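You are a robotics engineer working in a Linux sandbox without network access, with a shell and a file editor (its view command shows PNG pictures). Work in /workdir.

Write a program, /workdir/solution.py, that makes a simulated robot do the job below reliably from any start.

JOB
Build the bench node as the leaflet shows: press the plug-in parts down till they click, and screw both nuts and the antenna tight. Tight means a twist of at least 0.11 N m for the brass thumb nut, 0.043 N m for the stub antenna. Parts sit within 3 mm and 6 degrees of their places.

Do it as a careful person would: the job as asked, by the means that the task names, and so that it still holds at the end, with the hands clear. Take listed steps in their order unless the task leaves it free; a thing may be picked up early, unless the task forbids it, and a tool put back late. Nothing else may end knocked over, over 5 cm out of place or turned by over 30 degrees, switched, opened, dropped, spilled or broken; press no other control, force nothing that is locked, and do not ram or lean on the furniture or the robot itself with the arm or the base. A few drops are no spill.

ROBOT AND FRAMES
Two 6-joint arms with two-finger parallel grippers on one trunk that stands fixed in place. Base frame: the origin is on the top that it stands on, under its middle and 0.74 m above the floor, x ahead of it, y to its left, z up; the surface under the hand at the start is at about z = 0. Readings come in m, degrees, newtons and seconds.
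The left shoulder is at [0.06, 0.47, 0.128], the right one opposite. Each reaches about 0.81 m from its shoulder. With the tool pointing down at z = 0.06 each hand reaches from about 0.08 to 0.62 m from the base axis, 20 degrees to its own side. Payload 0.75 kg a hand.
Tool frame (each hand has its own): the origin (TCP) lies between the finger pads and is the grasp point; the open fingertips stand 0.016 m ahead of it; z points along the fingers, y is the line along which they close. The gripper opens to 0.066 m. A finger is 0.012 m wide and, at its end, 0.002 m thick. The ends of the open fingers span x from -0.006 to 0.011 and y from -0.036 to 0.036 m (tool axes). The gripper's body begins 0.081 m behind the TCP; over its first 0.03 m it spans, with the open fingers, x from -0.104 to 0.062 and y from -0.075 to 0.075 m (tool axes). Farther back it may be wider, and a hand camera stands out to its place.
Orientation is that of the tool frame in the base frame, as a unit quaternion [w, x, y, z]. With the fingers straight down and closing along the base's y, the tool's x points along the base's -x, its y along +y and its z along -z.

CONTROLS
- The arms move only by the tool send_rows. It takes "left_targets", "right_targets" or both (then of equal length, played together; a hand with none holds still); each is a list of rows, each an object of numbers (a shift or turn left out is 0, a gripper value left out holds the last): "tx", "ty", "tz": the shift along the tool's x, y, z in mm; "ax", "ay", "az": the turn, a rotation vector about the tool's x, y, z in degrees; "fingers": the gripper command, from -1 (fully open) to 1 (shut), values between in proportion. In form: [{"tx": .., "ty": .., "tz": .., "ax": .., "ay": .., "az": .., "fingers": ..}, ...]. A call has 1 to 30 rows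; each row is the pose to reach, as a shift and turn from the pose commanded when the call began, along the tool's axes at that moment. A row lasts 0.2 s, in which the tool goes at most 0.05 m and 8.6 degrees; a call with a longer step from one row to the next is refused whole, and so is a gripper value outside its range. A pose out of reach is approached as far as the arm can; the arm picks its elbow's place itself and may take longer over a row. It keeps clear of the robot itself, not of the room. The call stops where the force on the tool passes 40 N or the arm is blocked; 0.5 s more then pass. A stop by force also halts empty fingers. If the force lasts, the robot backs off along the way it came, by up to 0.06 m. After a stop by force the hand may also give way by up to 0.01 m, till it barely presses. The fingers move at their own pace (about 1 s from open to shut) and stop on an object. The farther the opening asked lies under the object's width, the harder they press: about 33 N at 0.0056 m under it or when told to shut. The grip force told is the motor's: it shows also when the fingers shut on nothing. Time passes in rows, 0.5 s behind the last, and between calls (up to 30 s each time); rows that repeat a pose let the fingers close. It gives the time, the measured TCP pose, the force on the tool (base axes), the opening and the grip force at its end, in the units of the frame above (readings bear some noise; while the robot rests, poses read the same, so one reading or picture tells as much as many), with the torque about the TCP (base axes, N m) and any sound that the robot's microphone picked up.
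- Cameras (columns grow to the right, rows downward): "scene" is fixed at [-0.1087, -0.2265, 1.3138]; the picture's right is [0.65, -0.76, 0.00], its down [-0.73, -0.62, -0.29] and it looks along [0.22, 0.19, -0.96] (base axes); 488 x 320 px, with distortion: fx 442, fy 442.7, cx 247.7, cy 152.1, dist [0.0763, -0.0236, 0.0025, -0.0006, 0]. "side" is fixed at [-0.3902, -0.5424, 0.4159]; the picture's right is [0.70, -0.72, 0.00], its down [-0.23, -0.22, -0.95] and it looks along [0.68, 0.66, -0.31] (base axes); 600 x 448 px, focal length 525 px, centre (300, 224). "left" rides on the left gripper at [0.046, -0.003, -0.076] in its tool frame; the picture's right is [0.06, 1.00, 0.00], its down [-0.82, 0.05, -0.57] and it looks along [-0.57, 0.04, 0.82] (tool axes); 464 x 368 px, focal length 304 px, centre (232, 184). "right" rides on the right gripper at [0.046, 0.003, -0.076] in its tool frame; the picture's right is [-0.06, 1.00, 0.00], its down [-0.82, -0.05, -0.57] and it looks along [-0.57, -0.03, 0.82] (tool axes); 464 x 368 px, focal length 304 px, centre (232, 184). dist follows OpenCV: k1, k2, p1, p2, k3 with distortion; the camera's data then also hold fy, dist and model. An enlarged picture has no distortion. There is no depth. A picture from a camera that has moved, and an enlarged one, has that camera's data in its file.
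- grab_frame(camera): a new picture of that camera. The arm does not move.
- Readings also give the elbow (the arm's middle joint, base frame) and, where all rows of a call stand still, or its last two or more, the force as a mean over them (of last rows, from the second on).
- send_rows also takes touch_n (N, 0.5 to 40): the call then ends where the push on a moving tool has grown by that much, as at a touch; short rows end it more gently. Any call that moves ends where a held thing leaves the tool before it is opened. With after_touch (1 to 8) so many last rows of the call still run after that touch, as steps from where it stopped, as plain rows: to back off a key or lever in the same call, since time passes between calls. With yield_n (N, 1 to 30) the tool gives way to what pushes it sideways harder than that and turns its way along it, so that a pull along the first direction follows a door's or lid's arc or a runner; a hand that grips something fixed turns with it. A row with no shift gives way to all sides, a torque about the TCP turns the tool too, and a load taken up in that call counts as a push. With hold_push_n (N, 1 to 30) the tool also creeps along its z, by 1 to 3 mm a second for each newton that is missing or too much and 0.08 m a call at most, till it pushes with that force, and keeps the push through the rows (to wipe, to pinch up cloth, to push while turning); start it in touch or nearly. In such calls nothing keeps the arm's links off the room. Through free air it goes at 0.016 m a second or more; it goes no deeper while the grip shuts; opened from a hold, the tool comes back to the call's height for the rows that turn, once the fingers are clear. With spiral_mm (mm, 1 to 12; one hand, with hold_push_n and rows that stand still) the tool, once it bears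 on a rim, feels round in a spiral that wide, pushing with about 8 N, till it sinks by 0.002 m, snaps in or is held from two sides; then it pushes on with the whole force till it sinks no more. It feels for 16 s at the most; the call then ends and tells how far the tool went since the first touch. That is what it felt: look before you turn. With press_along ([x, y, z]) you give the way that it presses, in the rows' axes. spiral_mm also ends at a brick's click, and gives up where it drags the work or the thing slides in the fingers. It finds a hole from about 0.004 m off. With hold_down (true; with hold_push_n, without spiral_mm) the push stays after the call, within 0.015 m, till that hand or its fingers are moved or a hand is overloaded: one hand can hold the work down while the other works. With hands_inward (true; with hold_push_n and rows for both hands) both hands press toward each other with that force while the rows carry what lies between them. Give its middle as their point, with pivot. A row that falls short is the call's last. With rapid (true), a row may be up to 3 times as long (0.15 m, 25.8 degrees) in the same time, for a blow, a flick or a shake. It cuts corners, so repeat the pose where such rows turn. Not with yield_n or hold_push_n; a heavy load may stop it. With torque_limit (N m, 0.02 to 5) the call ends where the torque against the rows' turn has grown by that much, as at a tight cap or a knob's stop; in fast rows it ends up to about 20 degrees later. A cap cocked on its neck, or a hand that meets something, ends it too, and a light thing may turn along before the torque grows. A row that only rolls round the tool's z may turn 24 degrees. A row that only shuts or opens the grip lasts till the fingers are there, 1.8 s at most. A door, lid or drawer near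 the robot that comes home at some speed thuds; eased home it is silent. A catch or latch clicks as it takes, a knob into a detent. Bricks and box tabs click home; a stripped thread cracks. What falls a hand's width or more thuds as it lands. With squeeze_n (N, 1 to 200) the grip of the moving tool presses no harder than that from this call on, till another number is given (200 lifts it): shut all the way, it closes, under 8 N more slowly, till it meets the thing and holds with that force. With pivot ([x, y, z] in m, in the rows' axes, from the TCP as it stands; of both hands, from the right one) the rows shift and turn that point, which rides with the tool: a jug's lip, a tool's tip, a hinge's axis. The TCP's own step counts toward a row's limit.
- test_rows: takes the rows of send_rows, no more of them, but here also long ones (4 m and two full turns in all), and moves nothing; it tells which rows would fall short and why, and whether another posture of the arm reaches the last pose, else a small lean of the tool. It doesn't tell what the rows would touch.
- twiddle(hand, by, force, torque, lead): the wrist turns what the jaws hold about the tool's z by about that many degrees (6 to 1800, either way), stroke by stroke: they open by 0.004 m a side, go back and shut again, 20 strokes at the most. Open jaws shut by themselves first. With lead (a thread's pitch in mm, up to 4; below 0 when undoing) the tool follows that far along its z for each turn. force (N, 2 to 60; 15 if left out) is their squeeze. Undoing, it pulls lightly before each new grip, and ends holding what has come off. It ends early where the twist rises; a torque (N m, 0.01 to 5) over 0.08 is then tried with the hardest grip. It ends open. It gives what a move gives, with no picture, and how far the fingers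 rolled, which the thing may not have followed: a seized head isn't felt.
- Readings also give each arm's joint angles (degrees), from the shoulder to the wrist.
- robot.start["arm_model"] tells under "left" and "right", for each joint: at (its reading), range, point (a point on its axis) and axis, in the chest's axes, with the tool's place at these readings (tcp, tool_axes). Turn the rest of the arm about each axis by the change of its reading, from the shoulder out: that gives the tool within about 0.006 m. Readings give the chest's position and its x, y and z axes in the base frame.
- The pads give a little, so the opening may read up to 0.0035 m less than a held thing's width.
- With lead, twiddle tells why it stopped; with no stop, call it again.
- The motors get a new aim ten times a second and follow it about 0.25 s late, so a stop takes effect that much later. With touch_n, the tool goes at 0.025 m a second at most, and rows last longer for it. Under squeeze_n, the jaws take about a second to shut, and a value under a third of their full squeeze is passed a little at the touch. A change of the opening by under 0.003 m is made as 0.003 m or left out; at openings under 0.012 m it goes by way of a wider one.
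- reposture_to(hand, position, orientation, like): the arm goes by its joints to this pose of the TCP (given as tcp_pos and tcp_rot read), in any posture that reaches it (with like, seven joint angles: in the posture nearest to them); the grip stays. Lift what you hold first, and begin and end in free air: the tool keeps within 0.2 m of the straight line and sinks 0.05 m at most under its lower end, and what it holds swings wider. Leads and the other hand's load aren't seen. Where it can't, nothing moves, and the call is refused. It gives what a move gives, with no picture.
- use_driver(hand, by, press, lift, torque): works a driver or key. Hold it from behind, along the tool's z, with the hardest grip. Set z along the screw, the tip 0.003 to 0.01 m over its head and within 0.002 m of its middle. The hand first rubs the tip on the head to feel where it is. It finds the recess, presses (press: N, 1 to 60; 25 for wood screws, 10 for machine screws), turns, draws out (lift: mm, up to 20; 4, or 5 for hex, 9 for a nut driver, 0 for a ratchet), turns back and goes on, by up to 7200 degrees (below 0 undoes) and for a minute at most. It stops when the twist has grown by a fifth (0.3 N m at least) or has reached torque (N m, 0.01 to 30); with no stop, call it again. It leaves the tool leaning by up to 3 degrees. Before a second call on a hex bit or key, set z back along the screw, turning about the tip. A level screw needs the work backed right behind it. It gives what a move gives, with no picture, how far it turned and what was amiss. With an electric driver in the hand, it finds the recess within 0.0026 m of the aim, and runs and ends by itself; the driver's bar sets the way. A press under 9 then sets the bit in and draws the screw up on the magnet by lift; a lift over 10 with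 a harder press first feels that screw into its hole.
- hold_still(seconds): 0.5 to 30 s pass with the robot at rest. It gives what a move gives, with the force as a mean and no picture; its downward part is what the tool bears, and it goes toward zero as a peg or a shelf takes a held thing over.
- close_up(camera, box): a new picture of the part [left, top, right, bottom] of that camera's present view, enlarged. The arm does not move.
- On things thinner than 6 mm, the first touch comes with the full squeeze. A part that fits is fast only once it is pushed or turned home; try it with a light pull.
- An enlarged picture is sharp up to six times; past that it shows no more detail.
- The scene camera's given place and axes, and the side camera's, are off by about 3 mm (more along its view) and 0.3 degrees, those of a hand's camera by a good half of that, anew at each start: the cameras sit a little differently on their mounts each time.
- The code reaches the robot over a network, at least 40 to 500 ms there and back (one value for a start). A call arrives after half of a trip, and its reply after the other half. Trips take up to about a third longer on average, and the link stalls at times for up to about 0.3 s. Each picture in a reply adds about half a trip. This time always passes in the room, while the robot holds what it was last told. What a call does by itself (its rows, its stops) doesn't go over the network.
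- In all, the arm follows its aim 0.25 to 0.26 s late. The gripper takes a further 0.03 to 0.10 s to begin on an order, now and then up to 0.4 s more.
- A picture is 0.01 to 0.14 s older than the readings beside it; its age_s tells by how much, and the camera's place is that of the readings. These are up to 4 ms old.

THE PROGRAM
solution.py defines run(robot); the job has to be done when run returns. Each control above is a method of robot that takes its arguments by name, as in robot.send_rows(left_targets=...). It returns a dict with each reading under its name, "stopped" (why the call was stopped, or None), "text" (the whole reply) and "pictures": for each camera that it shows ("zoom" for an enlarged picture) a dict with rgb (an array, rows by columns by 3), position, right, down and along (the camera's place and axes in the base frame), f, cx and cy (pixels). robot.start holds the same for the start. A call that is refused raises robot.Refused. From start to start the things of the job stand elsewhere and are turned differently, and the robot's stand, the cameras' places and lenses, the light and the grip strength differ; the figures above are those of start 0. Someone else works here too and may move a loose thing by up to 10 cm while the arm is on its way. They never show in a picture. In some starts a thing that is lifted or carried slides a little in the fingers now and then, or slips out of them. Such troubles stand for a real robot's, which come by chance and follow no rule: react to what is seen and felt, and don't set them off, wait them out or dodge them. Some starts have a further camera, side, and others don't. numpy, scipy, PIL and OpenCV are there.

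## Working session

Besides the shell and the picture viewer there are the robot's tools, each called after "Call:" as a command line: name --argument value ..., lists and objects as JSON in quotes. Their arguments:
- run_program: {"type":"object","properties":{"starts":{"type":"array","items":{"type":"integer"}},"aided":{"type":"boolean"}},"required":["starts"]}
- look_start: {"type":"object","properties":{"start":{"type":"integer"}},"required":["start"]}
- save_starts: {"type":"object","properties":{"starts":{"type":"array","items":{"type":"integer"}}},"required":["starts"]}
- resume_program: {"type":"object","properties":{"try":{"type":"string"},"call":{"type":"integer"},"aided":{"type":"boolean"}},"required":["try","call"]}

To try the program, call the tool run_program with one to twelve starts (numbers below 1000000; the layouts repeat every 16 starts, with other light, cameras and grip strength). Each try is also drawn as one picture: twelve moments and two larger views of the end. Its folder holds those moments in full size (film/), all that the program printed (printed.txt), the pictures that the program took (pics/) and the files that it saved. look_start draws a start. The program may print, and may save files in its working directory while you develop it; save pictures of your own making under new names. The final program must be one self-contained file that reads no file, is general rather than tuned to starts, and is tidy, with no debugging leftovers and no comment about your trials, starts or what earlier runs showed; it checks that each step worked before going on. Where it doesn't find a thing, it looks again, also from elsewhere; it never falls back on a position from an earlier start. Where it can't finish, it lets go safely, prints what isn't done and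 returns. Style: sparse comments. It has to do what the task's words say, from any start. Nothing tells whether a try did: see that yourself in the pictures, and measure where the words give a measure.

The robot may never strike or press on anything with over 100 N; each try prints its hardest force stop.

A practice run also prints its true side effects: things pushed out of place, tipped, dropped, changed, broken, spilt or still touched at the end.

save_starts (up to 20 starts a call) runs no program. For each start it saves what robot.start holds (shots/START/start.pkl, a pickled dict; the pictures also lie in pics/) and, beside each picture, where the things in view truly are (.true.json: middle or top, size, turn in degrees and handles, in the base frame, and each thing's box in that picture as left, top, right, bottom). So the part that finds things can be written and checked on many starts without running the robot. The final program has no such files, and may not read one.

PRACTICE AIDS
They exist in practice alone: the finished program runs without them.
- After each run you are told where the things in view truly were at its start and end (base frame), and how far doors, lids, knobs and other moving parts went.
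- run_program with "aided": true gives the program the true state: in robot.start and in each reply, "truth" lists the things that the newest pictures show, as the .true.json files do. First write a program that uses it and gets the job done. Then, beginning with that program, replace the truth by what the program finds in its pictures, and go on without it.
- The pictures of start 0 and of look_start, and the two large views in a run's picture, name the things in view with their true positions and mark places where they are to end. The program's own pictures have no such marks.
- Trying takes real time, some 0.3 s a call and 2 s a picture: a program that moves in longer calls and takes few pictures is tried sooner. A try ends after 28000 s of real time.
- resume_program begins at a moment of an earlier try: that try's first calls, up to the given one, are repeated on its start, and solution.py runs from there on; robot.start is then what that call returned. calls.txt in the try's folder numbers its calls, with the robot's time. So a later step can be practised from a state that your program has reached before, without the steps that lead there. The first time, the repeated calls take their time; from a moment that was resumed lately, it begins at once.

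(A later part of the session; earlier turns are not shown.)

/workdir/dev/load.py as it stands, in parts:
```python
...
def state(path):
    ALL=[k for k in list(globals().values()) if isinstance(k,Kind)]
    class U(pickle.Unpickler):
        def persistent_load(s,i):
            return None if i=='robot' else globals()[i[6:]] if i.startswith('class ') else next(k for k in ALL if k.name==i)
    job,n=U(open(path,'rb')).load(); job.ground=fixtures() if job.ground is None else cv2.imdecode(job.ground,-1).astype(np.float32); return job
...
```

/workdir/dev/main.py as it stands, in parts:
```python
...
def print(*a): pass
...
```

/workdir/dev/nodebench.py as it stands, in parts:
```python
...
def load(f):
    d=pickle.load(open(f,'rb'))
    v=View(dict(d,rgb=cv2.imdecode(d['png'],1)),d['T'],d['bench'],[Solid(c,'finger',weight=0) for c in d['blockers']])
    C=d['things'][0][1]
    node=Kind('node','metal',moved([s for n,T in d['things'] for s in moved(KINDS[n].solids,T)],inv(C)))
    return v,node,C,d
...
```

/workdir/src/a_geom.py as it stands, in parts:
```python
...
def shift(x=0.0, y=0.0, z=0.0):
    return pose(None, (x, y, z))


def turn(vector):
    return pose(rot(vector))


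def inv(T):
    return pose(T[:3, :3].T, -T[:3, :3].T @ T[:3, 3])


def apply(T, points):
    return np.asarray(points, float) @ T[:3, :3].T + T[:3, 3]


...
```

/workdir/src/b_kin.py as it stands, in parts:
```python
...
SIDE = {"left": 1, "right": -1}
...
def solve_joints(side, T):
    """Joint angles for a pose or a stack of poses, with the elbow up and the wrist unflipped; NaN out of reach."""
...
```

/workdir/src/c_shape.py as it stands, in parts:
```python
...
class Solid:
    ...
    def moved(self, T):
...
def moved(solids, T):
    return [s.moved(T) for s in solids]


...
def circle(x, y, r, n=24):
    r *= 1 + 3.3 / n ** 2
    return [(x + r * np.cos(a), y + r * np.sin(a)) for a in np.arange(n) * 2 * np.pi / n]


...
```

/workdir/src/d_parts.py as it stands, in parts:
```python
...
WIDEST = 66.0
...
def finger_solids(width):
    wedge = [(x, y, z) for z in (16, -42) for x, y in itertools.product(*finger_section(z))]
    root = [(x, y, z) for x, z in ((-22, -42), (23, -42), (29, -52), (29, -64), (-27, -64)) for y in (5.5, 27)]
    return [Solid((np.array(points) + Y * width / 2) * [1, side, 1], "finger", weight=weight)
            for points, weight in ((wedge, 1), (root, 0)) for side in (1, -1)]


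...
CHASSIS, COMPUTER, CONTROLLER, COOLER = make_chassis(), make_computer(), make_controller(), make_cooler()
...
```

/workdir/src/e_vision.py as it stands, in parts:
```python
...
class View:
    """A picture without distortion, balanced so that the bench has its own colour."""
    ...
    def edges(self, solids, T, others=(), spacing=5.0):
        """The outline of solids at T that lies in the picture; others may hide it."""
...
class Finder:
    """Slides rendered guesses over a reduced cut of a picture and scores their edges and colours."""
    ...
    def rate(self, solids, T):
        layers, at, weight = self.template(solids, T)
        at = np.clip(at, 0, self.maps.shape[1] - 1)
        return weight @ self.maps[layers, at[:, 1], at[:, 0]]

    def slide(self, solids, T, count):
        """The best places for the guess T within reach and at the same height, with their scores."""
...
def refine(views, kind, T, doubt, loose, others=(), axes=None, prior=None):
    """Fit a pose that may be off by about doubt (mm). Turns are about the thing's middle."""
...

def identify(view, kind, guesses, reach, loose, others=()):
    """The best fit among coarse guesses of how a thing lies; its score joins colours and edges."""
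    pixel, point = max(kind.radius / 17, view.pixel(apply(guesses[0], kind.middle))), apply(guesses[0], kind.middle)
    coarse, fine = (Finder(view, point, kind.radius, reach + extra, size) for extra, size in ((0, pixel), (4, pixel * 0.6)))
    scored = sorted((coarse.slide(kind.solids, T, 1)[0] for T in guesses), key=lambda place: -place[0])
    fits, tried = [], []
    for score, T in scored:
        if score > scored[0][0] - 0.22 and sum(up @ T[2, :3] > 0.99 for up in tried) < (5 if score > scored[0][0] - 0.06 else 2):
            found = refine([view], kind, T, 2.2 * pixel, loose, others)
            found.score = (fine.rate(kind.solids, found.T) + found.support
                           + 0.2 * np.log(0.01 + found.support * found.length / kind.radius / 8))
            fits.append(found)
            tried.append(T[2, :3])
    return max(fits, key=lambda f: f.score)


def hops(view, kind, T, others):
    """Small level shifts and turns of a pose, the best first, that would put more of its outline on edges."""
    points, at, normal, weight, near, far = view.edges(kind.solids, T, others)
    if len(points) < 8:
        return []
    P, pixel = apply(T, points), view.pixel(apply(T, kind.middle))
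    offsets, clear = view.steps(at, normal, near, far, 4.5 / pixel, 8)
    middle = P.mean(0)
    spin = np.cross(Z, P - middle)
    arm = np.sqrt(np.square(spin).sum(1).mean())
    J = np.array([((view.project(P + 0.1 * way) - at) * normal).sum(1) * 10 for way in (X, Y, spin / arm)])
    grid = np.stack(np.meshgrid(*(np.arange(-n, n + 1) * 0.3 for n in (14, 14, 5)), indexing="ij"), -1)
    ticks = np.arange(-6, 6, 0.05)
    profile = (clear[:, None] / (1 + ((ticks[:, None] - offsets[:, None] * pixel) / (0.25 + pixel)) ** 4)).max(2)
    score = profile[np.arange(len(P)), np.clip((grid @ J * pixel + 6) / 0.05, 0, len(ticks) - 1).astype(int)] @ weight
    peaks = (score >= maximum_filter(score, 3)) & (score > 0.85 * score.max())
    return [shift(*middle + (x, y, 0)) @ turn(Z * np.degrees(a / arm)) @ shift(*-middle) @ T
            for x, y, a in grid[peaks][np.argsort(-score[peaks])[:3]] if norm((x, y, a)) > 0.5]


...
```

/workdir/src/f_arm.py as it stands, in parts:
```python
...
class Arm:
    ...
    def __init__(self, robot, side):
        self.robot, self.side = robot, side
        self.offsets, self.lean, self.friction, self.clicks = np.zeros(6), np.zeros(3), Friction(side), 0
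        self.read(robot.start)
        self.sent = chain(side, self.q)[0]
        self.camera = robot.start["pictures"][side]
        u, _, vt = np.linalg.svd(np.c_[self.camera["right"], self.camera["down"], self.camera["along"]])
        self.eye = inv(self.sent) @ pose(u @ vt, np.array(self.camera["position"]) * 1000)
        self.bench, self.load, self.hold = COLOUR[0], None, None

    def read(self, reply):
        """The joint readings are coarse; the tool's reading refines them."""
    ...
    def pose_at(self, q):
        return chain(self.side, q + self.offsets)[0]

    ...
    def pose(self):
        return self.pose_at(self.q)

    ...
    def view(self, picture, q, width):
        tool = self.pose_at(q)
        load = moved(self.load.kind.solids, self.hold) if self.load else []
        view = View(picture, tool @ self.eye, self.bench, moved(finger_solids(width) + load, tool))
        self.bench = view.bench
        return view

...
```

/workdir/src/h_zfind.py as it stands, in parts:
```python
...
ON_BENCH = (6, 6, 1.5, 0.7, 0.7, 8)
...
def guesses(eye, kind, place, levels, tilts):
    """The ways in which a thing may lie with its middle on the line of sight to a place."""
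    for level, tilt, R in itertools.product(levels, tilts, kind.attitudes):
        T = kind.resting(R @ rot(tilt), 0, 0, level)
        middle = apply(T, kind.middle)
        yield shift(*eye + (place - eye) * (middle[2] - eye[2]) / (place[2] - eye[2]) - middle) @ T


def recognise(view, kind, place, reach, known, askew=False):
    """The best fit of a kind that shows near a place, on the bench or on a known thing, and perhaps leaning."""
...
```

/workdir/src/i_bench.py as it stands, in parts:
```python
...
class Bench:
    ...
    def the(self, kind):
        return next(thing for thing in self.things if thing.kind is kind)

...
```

```bash
cd /workdir && cat >> dev/load.py <<'E'
def view_of(job,path,side=None):
    import json
    j=json.load(open(path+'.json')); rgb=cv2.imread(path+'.png')[...,::-1]
    u,_,vt=np.linalg.svd(np.c_[j['right'],j['down'],j['along']]); C=pose(u@vt,np.array(j['position'])*1000)
    best=[]
    for arm in job.arms:
        s=SIDE[arm.side]; u,_,vt=np.linalg.svd(np.c_[[0.06*s,1,0],[-0.82,0.05*s,-0.57],[-0.57,0.04*s,0.82]])
        q=solve_joints(arm.side,C@inv(pose(u@vt,(46,-3*s,-76))))
        if arm.side==side: return View(dict(j,rgb=rgb),arm.pose_at(q)@arm.eye,arm.bench,moved(finger_solids(WIDEST),arm.pose_at(q)))
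def draw(view,kind,found,text=''):
    im=np.ascontiguousarray(view.rgb[...,::-1]).astype(np.uint8)
    for u in view.edges(kind.solids,found.T,(),5)[1]: cv2.circle(im,(int(u[0]*16),int(u[1]*16)),10,(255,0,255),-1,cv2.LINE_AA,4)
    cv2.putText(im,f'{found.support:.2f} {found.score:.2f} {text}',(3,im.shape[0]-8),0,.5,(0,255,255)); return im
E
cat > /tmp/a.py <<'E'
exec(open('/workdir/dev/load.py').read())
job=state('runs/024_start0/state_1.pkl')
v=view_of(job,'runs/024_start0/pics/160_zoom','left'); th=job.the(COOLER); kind=COOLER
place=th.middle; print(place,th.T)
gs=list(guesses(v.T[:3,3],kind,place,{0.0},[0*Z])); ims=[]
for R,_ in kind.lies:
    g=[T for T in gs if T[2,:3]@R[2]>0.99 or (T[2,:3]*(-1,-1,1))@R[2]>0.99]
    f=identify(v,kind,g,16,ON_BENCH); print(R[2],len(g),f.support,f.score,f.length,apply(f.T,kind.middle)); ims.append(draw(v,kind,f))
cv2.imwrite('/tmp/m.png',cv2.resize(np.hstack([i[60:,100:370] for i in ims]),None,fx=1.5,fy=1.5))
E
python3 /tmp/a.py
```

```text
[448.84 114.44  10.11] [[  0.95  -0.     0.3  446.45]
 [  0.3   -0.    -0.95 122.08]
 [  0.     1.    -0.    10.13]
 [  0.     0.     0.     1.  ]]
[0. 0. 1.] 15 0.892056569774553 1.5680522020889014 366.71839488663693 [448.84 115.56   8.3 ]
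[-1.  0.  0.] 30 0.6660636372660703 0.9299724645037765 110.44337220938685 [453.22 115.41  14.37]
[0. 1. 0.] 30 0.7886350226815173 1.3617537597623444 363.612389074397 [449.37 114.12   9.19]
[ 0.  0. -1.] 15 0.4905290697037845 0.621977794817559 162.8692874707897 [449.45 114.01   8.43]
```

View /tmp/m.png

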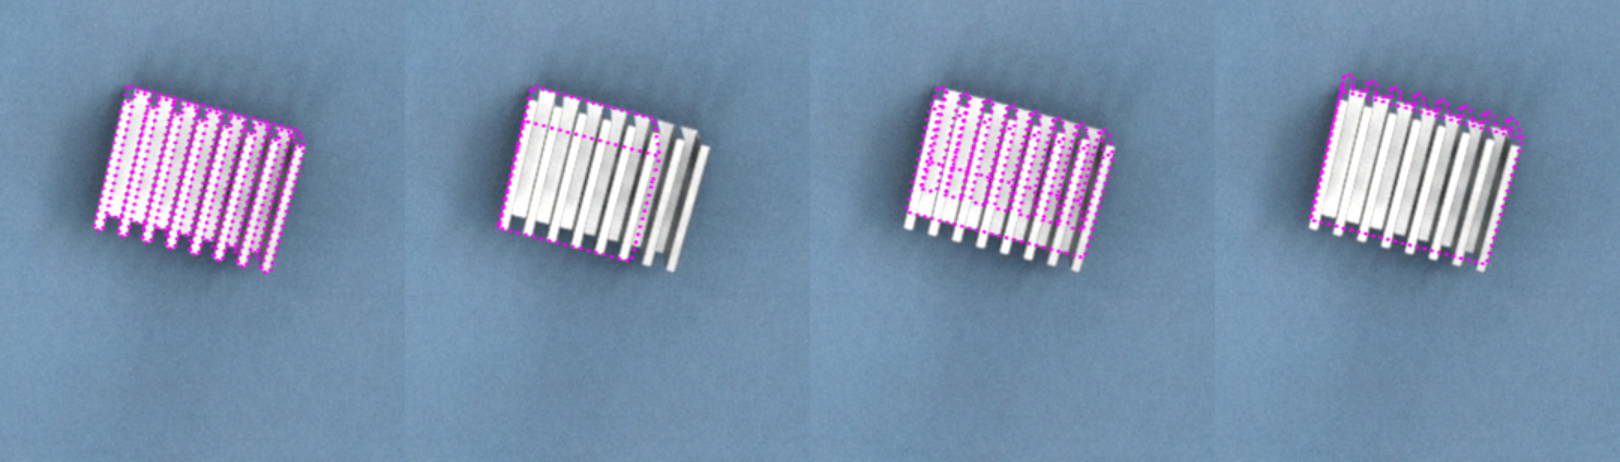

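```bash
cd /workdir && cat > /tmp/a.py <<'E'
import time
exec(open('/workdir/dev/load.py').read())
job=state('runs/024_start0/state_1.pkl')
v=view_of(job,'runs/024_start0/pics/160_zoom','left'); th=job.the(COOLER); kind=COOLER
rng=np.random.default_rng(0); T0=v.T.copy(); t0=time.time()
for n in range(12):
    place=th.middle+np.r_[rng.normal(0,3,2),0]
    v.T=shift(0,0,rng.normal(0,2))@shift(*place)@turn(Z*rng.uniform(0,12))@shift(*-place)@T0
    f=recognise(v,kind,place,16,[],True); print(f.T[2,:3],round(f.support,2),round(f.score,2))
print(time.time()-t0)
E
python3 /tmp/a.py
```

```text
[-0.01  0.03  1.  ] 0.89 1.56
[-0.01  0.03  1.  ] 0.89 1.55
[-0.04  1.   -0.  ] 0.79 1.36
[-0.01  0.03  1.  ] 0.9 1.56
[-0.01  0.03  1.  ] 0.89 1.56
[-0.01  0.03  1.  ] 0.9 1.57
[-0.01  0.02  1.  ] 0.89 1.57
[-0.01  0.03  1.  ] 0.9 1.56
[-0.01  0.03  1.  ] 0.89 1.57
[-0.01  0.03  1.  ] 0.89 1.56
[-0.01  0.03  1.  ] 0.89 1.56
[-0.01  0.03  1.  ] 0.89 1.56
4.43427848815918
```

```bash
cd /workdir && cp -r src old/src_ctx7 && python3 - <<'E'
import re
p='src/e_vision.py'; s=open(p).read()
a=s.index('def identify('); b=s.index('def hops(')
s=s[:a]+'''def identify(view, kind, guesses, reach, loose):
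    """The best fit among coarse guesses of how a thing lies; its score joins colours and edges."""
    pixel, point = max(kind.radius / 17, view.pixel(apply(guesses[0], kind.middle))), apply(guesses[0], kind.middle)
    coarse, fine = (Finder(view, point, kind.radius, reach + extra, size) for extra, size in ((0, pixel), (4, pixel * 0.6)))

    def rated(T, doubt):
        found = refine([view], kind, T, doubt, loose)
        found.score = (fine.rate(kind.solids, found.T) + found.support
                       + 0.2 * np.log(0.01 + found.support * found.length / kind.radius / 8))
        return found

    scored, lies = sorted((coarse.slide(kind.solids, T, 1)[0] for T in guesses), key=lambda place: -place[0]), {}
    for score, T in scored:
        fits = lies.setdefault(tuple(T[2, :3].round(1)), [])
        if score > scored[0][0] - 0.22 and len(fits) < (5 if score > scored[0][0] - 0.06 else 2):
            fits.append(rated(T, 2.2 * pixel))
    best = sorted((max(fits, key=lambda f: f.score) for fits in lies.values() if fits), key=lambda f: -f.score)
    if best[0].score > 0.7:
        close = Finder(view, apply(best[0].T, kind.middle), 1.2 * kind.radius, 6, pixel * 0.6)
        best += [rated(T, pixel) for found in best[:3] for _, T in close.slide(kind.solids, found.T, 2)]
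    return max(best, key=lambda f: f.score)


'''+s[b:]
open(p,'w').write(s)
E
sed -i 's/range(12)/range(40)/' /tmp/a.py; python3 /tmp/a.py | awk '{print $(NF-2),$(NF-1),$NF}' | sort | uniq -c
```

```text
      3 ] 0.88 1.56
      2 ] 0.89 1.55
     14 ] 0.89 1.56
     10 ] 0.89 1.57
      8 ] 0.9 1.56
      3 ] 0.9 1.57awk: cmd. line:1: (FILENAME=- FNR=41) fatal: attempt to access field -1
```

```bash
cd /workdir && cat lg.sh; ./lg.sh 024 2 2000 | sed -n '/===== computer/,/===== three/p' | grep -v -E "^[0-9]+ #[0-9]+ (check|hold)" | cut -c1-150 | head -190
```

```text
#!/bin/bash
# lg.sh RUN START N : last N useful lines
sed 's/^\[\([0-9]*\) [0-9]*s c[0-9]*\]/\1/' runs/$1_start$2/log.txt | grep -v -E "poise|^  File|^    [a-z~^A-Z]|^ *[~^]+$|Traceback" | cut -c1-150 | sed 's/  */ /g' | tail -n $3
102 ===== computer board
104 #18 inspect node sup 0.88 len 946 d [1.13 0.29 0.35] [0.29 0.57 0.05]
106 #19 inspect computer board sup 0.72 len 1125 d [ 1.88 0.82 -6.1 ] [ 0.82 -1.55 0.13]
106 plan computer board left final True cost 0.38 0.38 lean 1.75 w 58
117 pick miss [ 0.91 -1.56 0.84] force [ 0.3 -0.4 -1.9]
118 gripped computer board 57.00 58 24.40 force [ 1.15 -1.97 -0.37] moved [ 0.68 -0.85 0.36]
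128 hover [0. 0.] [0.28 0.19 2.89] [-0.43 -0.36 0.22] [ 2.2 -4.9 -1.3]
129 dip [-0.57 0.13 -1.46] [ 0.7 -2.6 2.1]
130 dip [-0.56 0.1 -2.29] [ 0.8 -3.6 1.7]
131 dip [-0.6 -0.2 -2.77] [-2.6 2.4 0.4]
132 dipped [-0.6 -0.2 -2.67] [-2.6 2.4 0.4]
133 down 19.32 [ 0.72 -0.2 20.68] [ 0.2 -1. 2. ]
134 down 10.91 [ 0.66 0.62 10.83] [0.3 0.3 1.7]
135 down 2.50 [0.05 0.75 0.96] [ 0.6 -1.7 1.2]
136 lowered [-0.21 -0.08 -0.13] [ 0.8 -1.5 9.4]
137 push 7 [-0.25 -0.02 -0.13] [ 0.82 -0.63 10.63]
143 #30 height computer board sup 0.84 len 908 d [ 0.27 -0.19 -0.33] [-0.05 0.07 0.07]
144 checkpoint 1 call 144
144 ===== cooler
146 #31 inspect cooler sup 0.86 len 301 d [-2.98 -0.06 -4.66] [ 65.59 -60.72 0.9 ]
146 plan cooler left final False cost 0.99 2.22 lean 30.34 w 28
153 pick miss [-1.07 0.5 -0.11] force [-0.1 2.3 1.4]
154 gripped cooler 26.90 28 25.10 force [-0.48 2.41 3.3 ] moved [-0.59 1.12 -0.17]
160 put [ 1.57 -2.66 2.01] [-1.5 3.8 0.4]
161 put [ 1.58 -2.84 2.01] [-1.3 2.8 6.8]
165 plan cooler left final True cost 0.02 0.09 lean 1.25 w 20
172 pick miss [-0.35 -0.47 0.46] force [ 0.9 -0.9 1. ]
173 gripped cooler 19.40 20 24.80 force [-0.03 -0.86 3.37] moved [0.25 0.12 0.66]
188 hover [0. 0.] [-0.11 0.59 2.36] [-0.39 -0.48 -0.18] [ 1.1 -0.9 2.1]
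189 dip [-1.13 -0.8 -2.65] [-1.4 4.3 1.1]
191 dipped [ 0.19 -0.13 -2.43] [-1.4 4.3 1.1]
192 lowered [ 0.28 -0.06 0.45] [-0.4 -0.3 8. ]
193 push 8 [ 0.07 -0.13 0.47] [-0.07 1.28 6.23]
194 push 14 [ 0.21 -0.1 0.2 ] [ 0.39 0.14 14.59]
195 reply send_rows heard: snap
195 push 20 [ 0.35 0.02 -0.56] [ 2.72 -6.38 19.02]
200 checkpoint 2 call 200
200 ===== spacer
202 #46 inspect spacer sup 0.76 len 81 d [-6.76 4.11 -1.94] [-0.18 0.03 0.9 ]
205 #47 inspect spacer sup 0.93 len 75 d [-0.39 1.49 1.24] [0.29 0.23 0.43]
205 plan spacer right final True cost 0.00 0.00 lean 0.36 w 12
214 pick miss [0.23 1.06 0.93] force [ 1.4 2.3 -1.8]
215 gripped spacer 10.40 12 24.90 force [ 1.56 2.69 -0.93] moved [0.65 0.64 0.72]
227 hover [0. 0.] [-0.67 0.31 3.04] [ 0.69 -0.01 -0.28] [2.6 7.6 0.5]
228 dip [ 0.45 0.84 -1.38] [0.5 1.8 2.4]
229 dip [ 1. 1.13 -4.14] [-1.7 -2.9 1. ]
231 dipped [ 1.07 1.09 -3.65] [-1.7 -2.9 1. ]
232 down 19.10 [ 0.33 0.45 20.06] [1.2 0.4 3.8]
233 down 13.05 [ 0.45 0.34 13.48] [0.6 1.1 1.8]
234 down 7.00 [0.41 0.45 7.56] [0.8 1. 1.6]
239 #58 height spacer sup 0.91 len 64 d [0.62 0.57 2.14] [-1.4 -0.17 -0.22]
240 checkpoint 3 call 240
240 ===== spacer
242 #59 inspect spacer sup 0.96 len 69 d [1.76 0.13 0.04] [ 0.06 0.11 -2.48]
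242 plan spacer right final True cost 0.11 0.40 lean 14.80 w 12
249 pick miss [ 1.23 2.23 -0.22] force [ 1.2 2.5 -1.8]
250 gripped spacer 10.90 12 25.30 force [ 4.85 4.81 -0.68] moved [ 0.36 1.19 -0.41]
264 hover [0. 0.] [ 0.25 -0.17 0.93] [ 0.26 -0.03 -0.04] [1.4 1.7 0.4]
265 dip [ 0.64 -0.18 -0.49] [-0.3 -1.9 3.9]
266 dip [ 1.14 -0.03 -3.84] [-0.9 -2.4 0.9]
268 dipped [ 1.11 0.1 -3.66] [-0.9 -2.4 0.9]
269 down 19.10 [ 0.04 0.27 19.62] [0.4 0.8 2.6]
270 down 13.05 [ 0.29 0.05 12.34] [ 1.6 -0.4 3.2]
271 down 7.00 [0.13 0.14 6.99] [1.5 0.7 2.3]
276 #70 height spacer sup 0.96 len 52 d [0.8 0.79 4.03] [-0.65 0.36 -0.08]
277 checkpoint 4 call 277
277 ===== controller board
280 #71 inspect controller board sup 0.80 len 1252 d [ 0.44 -3.52 0.74] [-0.05 -0.5 0.27]
280 plan controller board left final False cost 0.71 2.47 lean 8.67 w 31
288 pick miss [ 0.93 -0.43 0.53] force [ 0.6 -0.3 4.4]
289 gripped controller board 29.60 31 24.90 force [0.48 0.19 5.01] moved [ 0.05 -1.4 0.37]
295 put [ 1.46 -0.54 -2.91] [1.5 0.9 1.1]
296 put [ 2.27 -1.56 0.01] [-2.7 1.6 6.8]
297 put [ 2.15 -1.4 0.28] [-0.1 -1. 6.1]
301 plan controller board left final True cost 0.22 0.00 lean 20.61 w 25
313 pick miss [ 0.09 -0.36 0.79] force [-0.6 1.6 3.3]
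314 gripped controller board 23.60 25 25.40 force [-1.97 1.27 6.17] moved [ 0.52 -0.16 0.71]
325 hover [0. 0.] [0.11 0.59 3.13] [-0.02 -0.28 0.28] [-1.4 2.4 1.3]
326 dip [ 0.41 0.06 -1.74] [-2.6 5.6 -1.2]
327 dip [ 0.04 0.04 -3.65] [-0.5 5.1 -0.2]
328 dipped [-0.01 0.05 -3.69] [-0.5 5.1 -0.2]
329 lowered [-0.33 0.04 1.8 ] [-0.7 4.7 0.6]
330 push 10 [-0.39 -0.18 0.47] [ 1.72 -1.7 6.37]
331 push 20 [-0.62 -0.13 0.09] [ 4.98 -7.83 21.01]
332 push 28 [-0.74 -0.09 -0.08] [ 5.35 -9.98 29.97]
338 #86 height controller board sup 0.91 len 714 d [-0.48 0. -0.53] [-0.09 0.3 -0.15]
339 checkpoint 5 call 339
339 ===== nut
341 #87 inspect nut sup 0.86 len 96 d [-0.86 1.97 -2.5 ] [0.11 0. 1.75]
341 plan nut right final False cost 0.19 1.50 lean 15.07 w 20
349 pick miss [-0.06 0.66 0.6 ] force [ 0. -1. 2.]
350 gripped nut 17.90 20 25.10 force [ 0.02 -0.86 2.1 ] moved [-0.46 1.05 0.99]
356 put [ 0.64 3.39 -1. ] [-2.8 -3.5 0.9]
357 put [0.82 3.57 0.76] [-0.8 -2.6 4.8]
358 put [0.86 3.52 0.81] [0.9 0.2 7.5]
362 plan nut right final True cost 0.00 0.01 lean 0.02 w 20
370 pick miss [0.75 1.08 0.22] force [-0.8 -0.4 0.8]
371 gripped nut 18.50 20 25.40 force [ 0.26 -0.23 2.33] moved [0.84 1.24 0.45]
386 hover [0. 0.] [-0.97 0.38 3.37] [ 0.17 -0.23 -0.4 ] [ 1. 2.3 -2.8]
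387 dip [-1. -0.59 -0.04] [-2.1 -6.1 -1.1]
388 dip [-0.59 -0.37 -2.04] [-2.9 -6.6 0.4]
390 dipped [-0.27 0.98 -1.25] [-2.9 -6.6 0.4]
392 stroke resisted False 169.40 [ 0.82 -0.04 4.81] 17.70
396 regrip 4.81 [-1.55 0.28 -3.45]
399 miss [-0.68 -0.1 0.28] 18.90
401 stroke resisted False 169.43 [ 0.18 -0.34 3.82] 18.90
405 regrip 3.82 [-0.82 -0.79 0.22]
406 miss [-0.97 -0.78 0.05] 17.70
408 stroke resisted False 169.41 [ 0.28 -0.36 2.49] 17.70
412 regrip 2.49 [-0.97 -2.41 -2.18]
415 miss [0.26 0.95 0.24] 18.90
417 stroke resisted False 169.31 [ 1.98 -0.8 1.15] 18.90
421 regrip 1.15 [-0.86 0.46 -0.55]
422 miss [-0.16 0.31 -0.33] 17.70
424 stroke resisted False 169.40 [ 0.67 -0.28 -0.18] 17.70
428 regrip 0 [-0.72 -0.78 -0.58]
429 miss [-0.88 -0.82 -0.69] 18.90
431 stroke resisted False 169.50 [ 0.21 -0.02 -1.42] 18.90
435 regrip 0 [-0.82 -0.94 0.08]
441 miss [-0.72 -0.56 1.38] 17.70
443 reply send_rows stopped in row 15 (right hand): the torque grew by the amount asked; the commanded pose is now the measured one
443 stroke resisted True -2.28 [-0.66 0.91 -0.24] 17.70
447 regrip 0 [-1.79 -1.45 -0.25]
451 miss [0.14 1.05 0.02] 18.50
453 reply send_rows stopped in row 24 (right hand): the torque grew by the amount asked; the commanded pose is now the measured one
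453 stroke snug resisted True -114.19 [-1.44 3.39 -2.9 ] 17.70
457 checkpoint 6 call 457
457 ===== nut
459 #109 inspect nut sup 0.82 len 93 d [-0.18 2.94 1.84] [-0.27 0.14 2.73]
461 #110 inspect nut sup 0.78 len 92 d [-0.59 2.37 1.7 ] [ 0.14 -0.16 3.03]
461 plan nut right final True cost 0.00 0.01 lean 0.18 w 20
468 pick miss [-0.4 -0.93 0.37] force [-3.5 -3.6 1. ]
469 gripped nut 18.90 20 24.20 force [-2.92 -2.44 2.75] moved [-0.46 -1. 0.36]
480 hover [0. 0.] [-0.93 0.45 3.54] [ 0.3 -0.42 -0.39] [ 2.4 3.9 -2.2]
481 dip [ 0.13 0.1 -1.91] [-0.4 -1.7 3.1]
483 dipped [ 0.43 1.01 -1.8 ] [-0.4 -1.7 3.1]
485 stroke resisted False 169.53 [1.24 1.14 3.92] 18.90
489 regrip 3.92 [-1.38 0.03 -3.05]
494 miss [-0.88 0.13 0.32] 17.70
496 stroke resisted False 169.39 [ 0.98 -0.5 2.6 ] 17.70
500 regrip 2.60 [-0.86 0.01 -0.82]
502 miss [-0.85 -0.28 -0.35] 18.90
504 stroke resisted False 169.73 [ 0.27 -0.37 1.37] 18.90
508 regrip 1.37 [-1.05 -0.57 -0.62]
509 miss [-1.44 -1.02 -0.85] 17.70
511 stroke resisted False 169.41 [ 0.69 -0.15 -0.06] 17.70
515 regrip 0 [-1.62 -0.87 0.11]
519 miss [0.03 0.82 1.02] 18.90
521 stroke resisted False 169.42 [ 1.39 -0.37 -0.87] 18.90
525 regrip 0 [-1.23 0.2 1.48]
529 miss [-1.5 -0.77 -0.52] 17.70
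531 stroke resisted False 169.50 [ 0.71 -0.17 -1.53] 17.70
535 regrip 0 [-1.32 -0.86 1.05]
539 miss [ 0.64 1.51 -0.64] 18.90
541 reply send_rows stopped in row 14 (right hand): the torque grew by the amount asked; the commanded pose is now the measured one
541 stroke resisted True -13.59 [ 3.95 -0.36 -0.44] 18.90
545 regrip 0 [-2.47 -1.79 -0.6 ]
549 miss [-0.24 1. 0.95] 17.90
551 reply send_rows stopped in row 7 (right hand): the torque grew by the amount asked; the commanded pose is now the measured one
551 stroke snug resisted True -156.20 [-0.05 0.04 -0.19] 17.70
555 checkpoint 7 call 555
555 ===== three-pole plug
```

View /workdir/runs/024_start2/film.png

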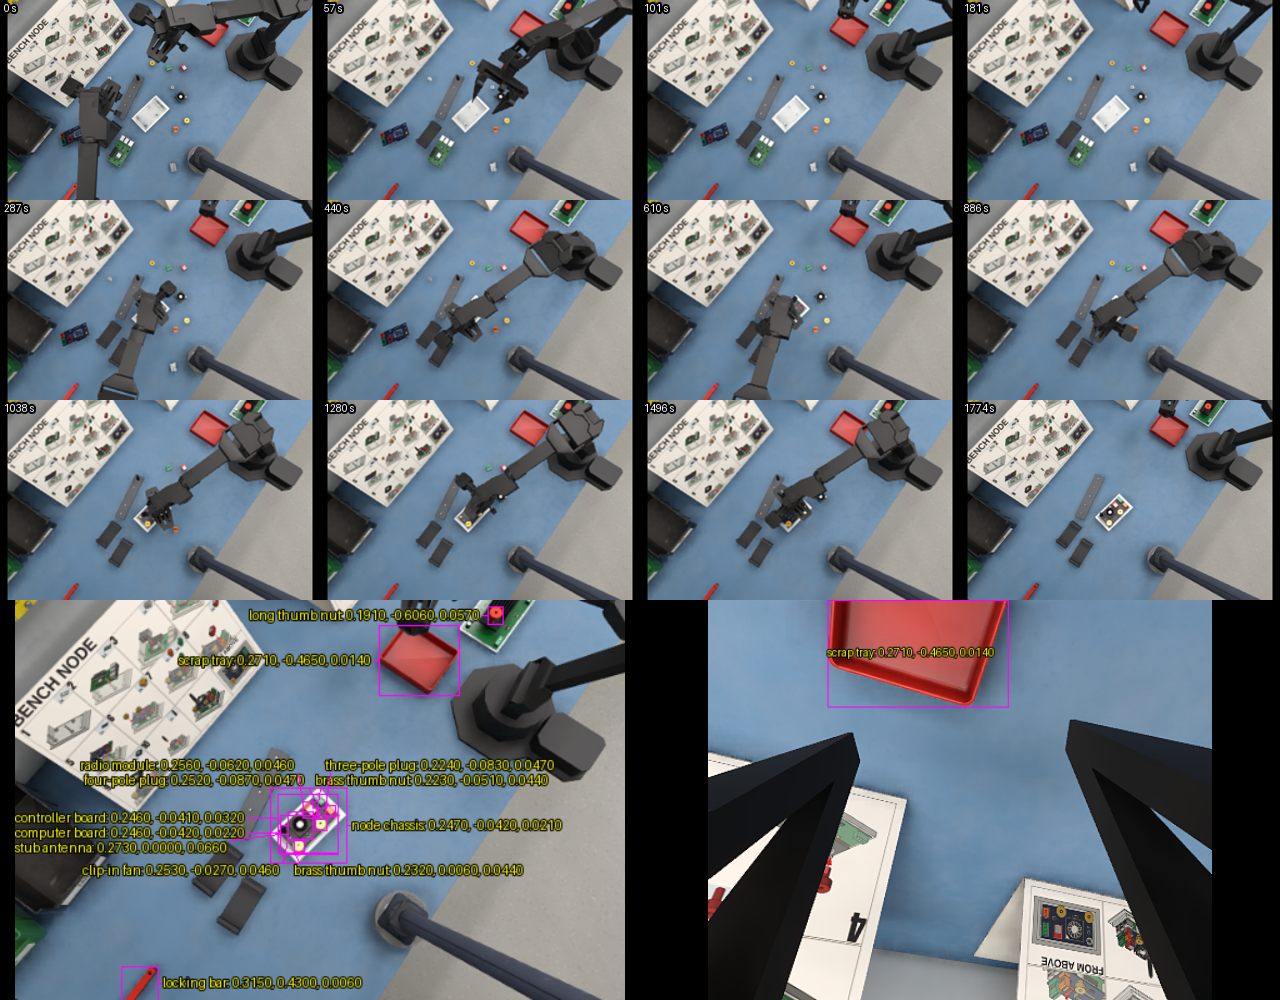

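```bash
cd /workdir && ./lg.sh 024 2 2000 | sed -n '/===== three/,$p' | grep -v -E "^[0-9]+ #[0-9]+ (check|hold)|miss|regrip" | cut -c1-130 | head -150; ./lg.sh 024 4 2000 | sed -n '/===== nut/,/pick miss/p' | head -22
```

```text
555 ===== three-pole plug
557 #127 inspect three-pole plug sup 0.90 len 167 d [-0.92 0.52 1.96] [-0.12 -0.27 -0.27]
557 plan three-pole plug right final False cost 0.63 3.37 lean 29.73 w 16.60
572 gripped three-pole plug 16.00 16.60 25.10 force [ 0.08 -2.17 6.21] moved [-0.28 0.66 -1.34]
579 put [ 0.25 0.55 -0.64] [-2.9 -2.1 1.9]
580 put [0.54 0.54 0.82] [-2.5 -1.8 1.4]
581 put [0.39 0.42 0.93] [-2.9 -1.7 5. ]
585 plan three-pole plug right final True cost 0.00 0.00 lean 0.50 w 12
595 gripped three-pole plug 11.10 12 24.90 force [-1.25 -2.01 0.8 ] moved [-0.53 -1.2 0.78]
606 hover [0. 0.] [-0.75 0.11 4.32] [ 0.55 -0.29 -0.18] [ 0. 2. -2.4]
607 dip [-1.84 -0.72 0.49] [-2.3 -3.9 0.2]
608 dip [-1.9 -0.77 0.46] [-1.9 -6.5 4.6]
609 dip [-2.26 -0.45 0.71] [-3.5 -6.4 6.3]
611 dipped [-2.5 -0.31 0.89] [-3.5 -6.4 6.3]
613 hover [0. 0.] [-0.76 -0.12 3.08] [ 0.56 -0.26 -0.51] [ 1.8 4.3 -1.5]
614 dip [ 0.01 -0.59 0.91] [-1. -0.5 3.5]
615 dip [-0.03 -0.47 -0.5 ] [-1. 0.2 5.3]
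616 dip [ 0. -0.48 -0.72] [-0.9 0.8 5.8]
618 dipped [ 0.07 -0.52 -0.56] [-0.9 0.8 5.8]
621 hover [0. 0.5] [-0.51 0.24 1.93] [ 0.3 -0.45 -0.64] [-1.2 -1.8 -0.3]
622 dip [ 0.15 -0.62 -0.43] [-1.1 0.7 5. ]
623 dip [ 0.14 -0.61 -0.6 ] [-1.2 -0.5 5.2]
624 dip [ 0.14 -0.64 -0.66] [-1.7 0.1 5.7]
626 dipped [ 0.02 -0.46 -0.67] [-1.7 0.1 5.7]
628 hover [0. 0.5] [-0.63 0.97 3.87] [ 0.42 -0.04 0. ] [-2.2 -4.1 -1.1]
629 dip [-0.08 -0.32 -0.31] [-2.7 -5.5 0.9]
630 dip [-0.19 -0.2 -0.69] [-2.1 -4.1 3.6]
631 dip [-0.14 -0.22 -0.72] [-3. -5.1 6.9]
633 dipped [-0.02 -0.41 -0.62] [-3. -5.1 6.9]
636 hover [0. 0.75] [-0.23 1.32 2.54] [ 0.34 0.25 -0.46] [-2.6 -4.4 0. ]
637 dip [-0.83 2.14 0.31] [-3.1 -3.1 5.5]
638 dip [-1.02 2.14 0.35] [-2.1 -4.7 4.6]
639 dip [-1.42 2.31 0.31] [-1.5 -5.6 5.9]
641 dipped [-1.19 2.13 0.31] [-1.5 -5.6 5.9]
646 hover [0. 0.75] [-0.88 1.03 3.7 ] [ 0.55 -0.24 -0.13] [ 3. 6.2 -0.6]
647 dip [-0.02 -0.62 -0.16] [-0.8 -2.5 4.4]
648 dip [ 0.13 -0.85 -0.81] [-1.8 -4. 5.3]
649 dip [ 0.05 -0.9 -0.87] [-1.7 -2.3 7.2]
651 dipped [ 0.08 -0.5 -1.17] [-1.7 -2.3 7.2]
652 lowered [-0.07 -0.51 5.4 ] [-1. -1.4 10.2]
653 push 8 [-0.04 -0.39 4.27] [ 2.08 3.14 10.25]
654 push 14 [ 0.06 -0.31 3.9 ] [ 1.75 3.89 12.01]
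655 push 20 [ 0.15 -0.23 3.24] [ 1.92 3.72 15.2 ]
656 reply send_rows heard: snap
656 push 26 [ 0.24 -0.31 -0.19] [ 2.68 6. 16.72]
661 checkpoint 8 call 661
661 ===== four-pole plug
663 #152 inspect four-pole plug sup 0.67 len 203 d [-1.07 1.88 0.76] [0.1 0.32 0.48]
665 #153 inspect four-pole plug sup 0.83 len 204 d [-0.57 0.63 1.84] [0.4 0.37 0.13]
665 plan four-pole plug right final False cost 0.57 3.19 lean 29.55 w 21.60
678 gripped four-pole plug 21.10 21.60 25.20 force [-0.7 1.49 5.98] moved [ 0.72 -1.11 -1.04]
685 put [-0.01 0.27 -1.26] [-1.6 -3.2 1.7]
686 put [0.44 0.79 1.42] [-2.7 -4.2 3.6]
687 put [0.21 0.59 1.51] [-1.1 -2.4 3.9]
691 plan four-pole plug right final True cost 0.00 0.00 lean 0.52 w 12
699 gripped four-pole plug 10.90 12 25.10 force [-3.87 -2.51 -0.33] moved [ 0.37 -0.13 -0.34]
711 hover [0. 0.] [-0.95 0.21 3.77] [ 0.46 -0.38 -0.38] [-0.5 -0.9 -2.9]
712 dip [-0.63 0.2 0.05] [-1.8 -2.6 0.7]
713 dip [ 0.15 0.19 -0.06] [-3.6 -6.2 5.6]
714 dip [ 0.22 0.21 -1.68] [-3.4 -6.6 2.2]
716 dipped [-0.25 0.41 -0.88] [-3.4 -6.6 2.2]
719 hover [ 0.25 -0.5 ] [-0.82 -0.2 3.96] [ 0.41 -0.56 -0.21] [ 2.1 3.5 -1.4]
720 dip [-0.05 0.31 0.02] [-0.4 -2. 2.3]
721 dip [ 0.02 0.32 -0.32] [1.3 0.4 3.8]
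722 dip [-0.18 0.29 -0.72] [0.1 0.4 3.1]
724 dipped [-0.14 0.38 -0.87] [0.1 0.4 3.1]
725 hover [ 0.25 -0.5 ] [-0.49 -0.07 4.59] [ 0.53 -0.57 -0.2 ] [ 1.9 3.5 -1. ]
726 dip [ 0.86 -1.08 -0.89] [ 0.2 -1. 0.4]
727 dip [-0.13 0.54 -0.72] [1.9 0.9 4.5]
728 dip [-0.13 0.57 -1.04] [1.8 1.3 5.1]
730 dipped [-0.08 0.39 -1.03] [1.8 1.3 5.1]
731 lowered [0.12 0.25 5.48] [ 0.3 -1.9 5.2]
732 push 8 [-0.03 0.3 5.35] [-0.11 -0.56 5.84]
733 push 14 [0.06 0.26 4.57] [ 3.18 4.93 10.79]
734 push 20 [0.27 0.28 3.11] [ 4.26 7.67 13.29]
735 reply send_rows heard: snap
735 push 26 [ 0.37 0.13 -0.87] [ 5.92 11.33 18.41]
740 checkpoint 9 call 740
740 ===== radio
742 #172 inspect radio sup 0.91 len 163 d [-0.73 0.56 -1.95] [ 0.27 -0.63 0.01]
742 plan radio right final True cost 0.00 0.04 lean 0.73 w 24
750 gripped radio 23.00 24 25.00 force [-0.08 -0.25 1.93] moved [0.06 0.96 0.48]
763 hover [0. 0.] [-0.44 -0.11 3.25] [ 0.29 -0.4 0.06] [-0.5 -0.8 -3. ]
764 dip [-0.03 -0.47 -1.6 ] [-2.8 -4.8 -0.8]
765 dip [-0.09 -0.41 -3.86] [-1.4 -5.5 0. ]
767 dipped [ 0.55 -0.36 -2.65] [-1.4 -5.5 0. ]
768 lowered [ 0.09 -0.19 1.11] [-0.9 -2.7 4.9]
769 push 8 [ 0.11 -0.03 0.98] [ 1.42 1.75 10.11]
770 push 14 [ 0.27 -0.06 0.78] [ 1.19 2.95 13.17]
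771 reply send_rows heard: snap
771 push 20 [ 0.48 -0.14 -0.11] [ 2.36 5.44 16.67]
776 checkpoint 10 call 776
776 ===== fan
778 #182 inspect fan sup 0.84 len 248 d [ 4.73 -1.31 0.23] [-0.12 0.29 -0. ]
778 plan fan right final True cost 0.00 0.00 lean 0.28 w 36
786 gripped fan 35.40 36 24.80 force [-0.4 -0.85 1.62] moved [0.36 0.58 1.45]
797 hover [0. 0.] [-0.38 -0.15 2.29] [ 0.35 -0.1 -0.26] [ 2.6 4.9 -1.2]
798 dip [ 1.36 -0.49 -1.54] [-0.7 -1.3 2.2]
799 dip [ 1.33 -0.37 -1.59] [-2.6 -1.2 1.7]
800 dip [ 0.85 -0.49 -2.02] [0.7 0.9 1.6]
802 dipped [ 1.22 -0.48 -0.7 ] [0.7 0.9 1.6]
808 hover [0. 0.] [0.15 0.25 1.14] [ 0.13 -0.19 -0.33] [-0.1 1.5 0.7]
809 dip [ 0.91 -0.46 -3.25] [-1. 0.2 3.2]
811 dipped [ 0.49 -0.52 -3.31] [-1. 0.2 3.2]
812 lowered [ 0.33 -0.39 1.43] [-1.9 -2. 7.4]
813 push 8 [ 0.41 -0.42 1.4 ] [ 3.04 5.87 12.56]
814 push 14 [ 0.32 -0.51 1.19] [ 2.47 5.44 15.6 ]
815 reply send_rows heard: snap
815 push 20 [ 0.07 -0.5 0.17] [ 4.24 9.94 19.42]
820 checkpoint 11 call 820
820 ===== antenna
822 #194 inspect antenna sup 0.87 len 90 d [ 1.36 3.91 -0.44] [ 0.2 0.47 -5.19]
822 plan antenna right final True cost 0.00 0.05 lean 0.54 w 10.80
831 gripped antenna 10.40 10.80 25.00 force [ 3.67 3.75 -0.62] moved [0.22 0.16 0.1 ]
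843 hover [0. 0.] [-0.21 0.55 3.06] [ 0.5 -0.13 -0.11] [ 3. 4.3 -1.8]
844 dip [-0.71 0.21 -0.27] [-2.2 -5. 0.5]
845 dip [-0.56 -0.3 -2.03] [-1. -3. -0.1]
847 dipped [-0.75 -0.43 -2.23] [-1. -3. -0.1]
849 stroke resisted False 91.02 [ 3.2 0.73 -1.47] 10.40
859 stroke resisted False 77.05 [ 2.68 1.26 -1. ] 10.40
871 stroke resisted False 75.60 [ 0.15 -0.32 -0.53] 10.40
878 stroke resisted False 75.32 [-0.23 -0.48 -0.57] 10.50
885 reply send_rows stopped in row 29 (right hand): the torque grew by the amount asked; the commanded pose is now the measured on
885 stroke resisted True 58.63 [ 0.43 -0.3 -0.55] 10.50
898 reply send_rows stopped in row 3 (right hand): the torque grew by the amount asked; the commanded pose is now the measured one
898 stroke snug resisted True -164.08 [-0.06 -0.05 -0.04] 10.40
901 ALL DONE
329 ===== nut
331 #78 inspect nut sup 0.89 len 95 d [0.47 1.01 0.38] [-0.06 0.01 0.87]
331 plan nut right final True cost 0.00 0.06 lean 0.09 w 20
333 #79 check nut sup 0.01 len 92 d [-0.23 12.87 -0.07] [-0.02 -0. 0.11]
333 #80 check nut sup 0.02 len 73 d [-3. 5.7 -0.12] [-1. -0.21 -0.08]
333 TROUBLE the nut is not where it was
335 #81 inspect nut sup 0.05 len 94 d [-0.42 17.37 0.82] [-42.34 45.09 75.95]
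337 #82 inspect nut sup 0.28 len 93 d [ 7.14 23.12 2.18] [-82.03 59.72 79.78]
338 sweep right 100.00 113.00
343 sweep right 13.00 13.00
347 sighted nut 1.63 [ 251.99 -309.56 7.63]
349 #83 inspect nut sup 0.93 len 95 d [ 12.54 -69.83 -0.37] [-0.06 0.15 -2.21]
349 plan nut right final True cost 0.02 0.06 lean 0.26 w 20
351 #84 check nut sup 0.92 len 95 d [-0.08 -0.51 0.26] [-0.16 -0.01 -0.54]
353 #85 check nut sup 0.93 len 93 d [0.14 0.58 0.07] [-0.22 0.17 13.91]
357 pick miss [0.22 0.42 0.53] force [ 1.2 1. -2.7]
475 ===== nut
477 #102 inspect nut sup 0.94 len 94 d [ 0.46 0.53 -0.02] [-0.08 -0.03 -0.8 ]
477 plan nut right final True cost 0.00 0.01 lean 0.07 w 20
480 #103 check nut sup 0.92 len 92 d [-0.08 0.28 0.57] [ 0.06 0.08 -0.23]
482 #104 check nut sup 0.93 len 91 d [ 0.07 0.12 -0.05] [ 0.38 -0. 0.49]
488 pick miss [-2.4 -0.65 -0.35] force [-3.8 -1.7 0.8]
```

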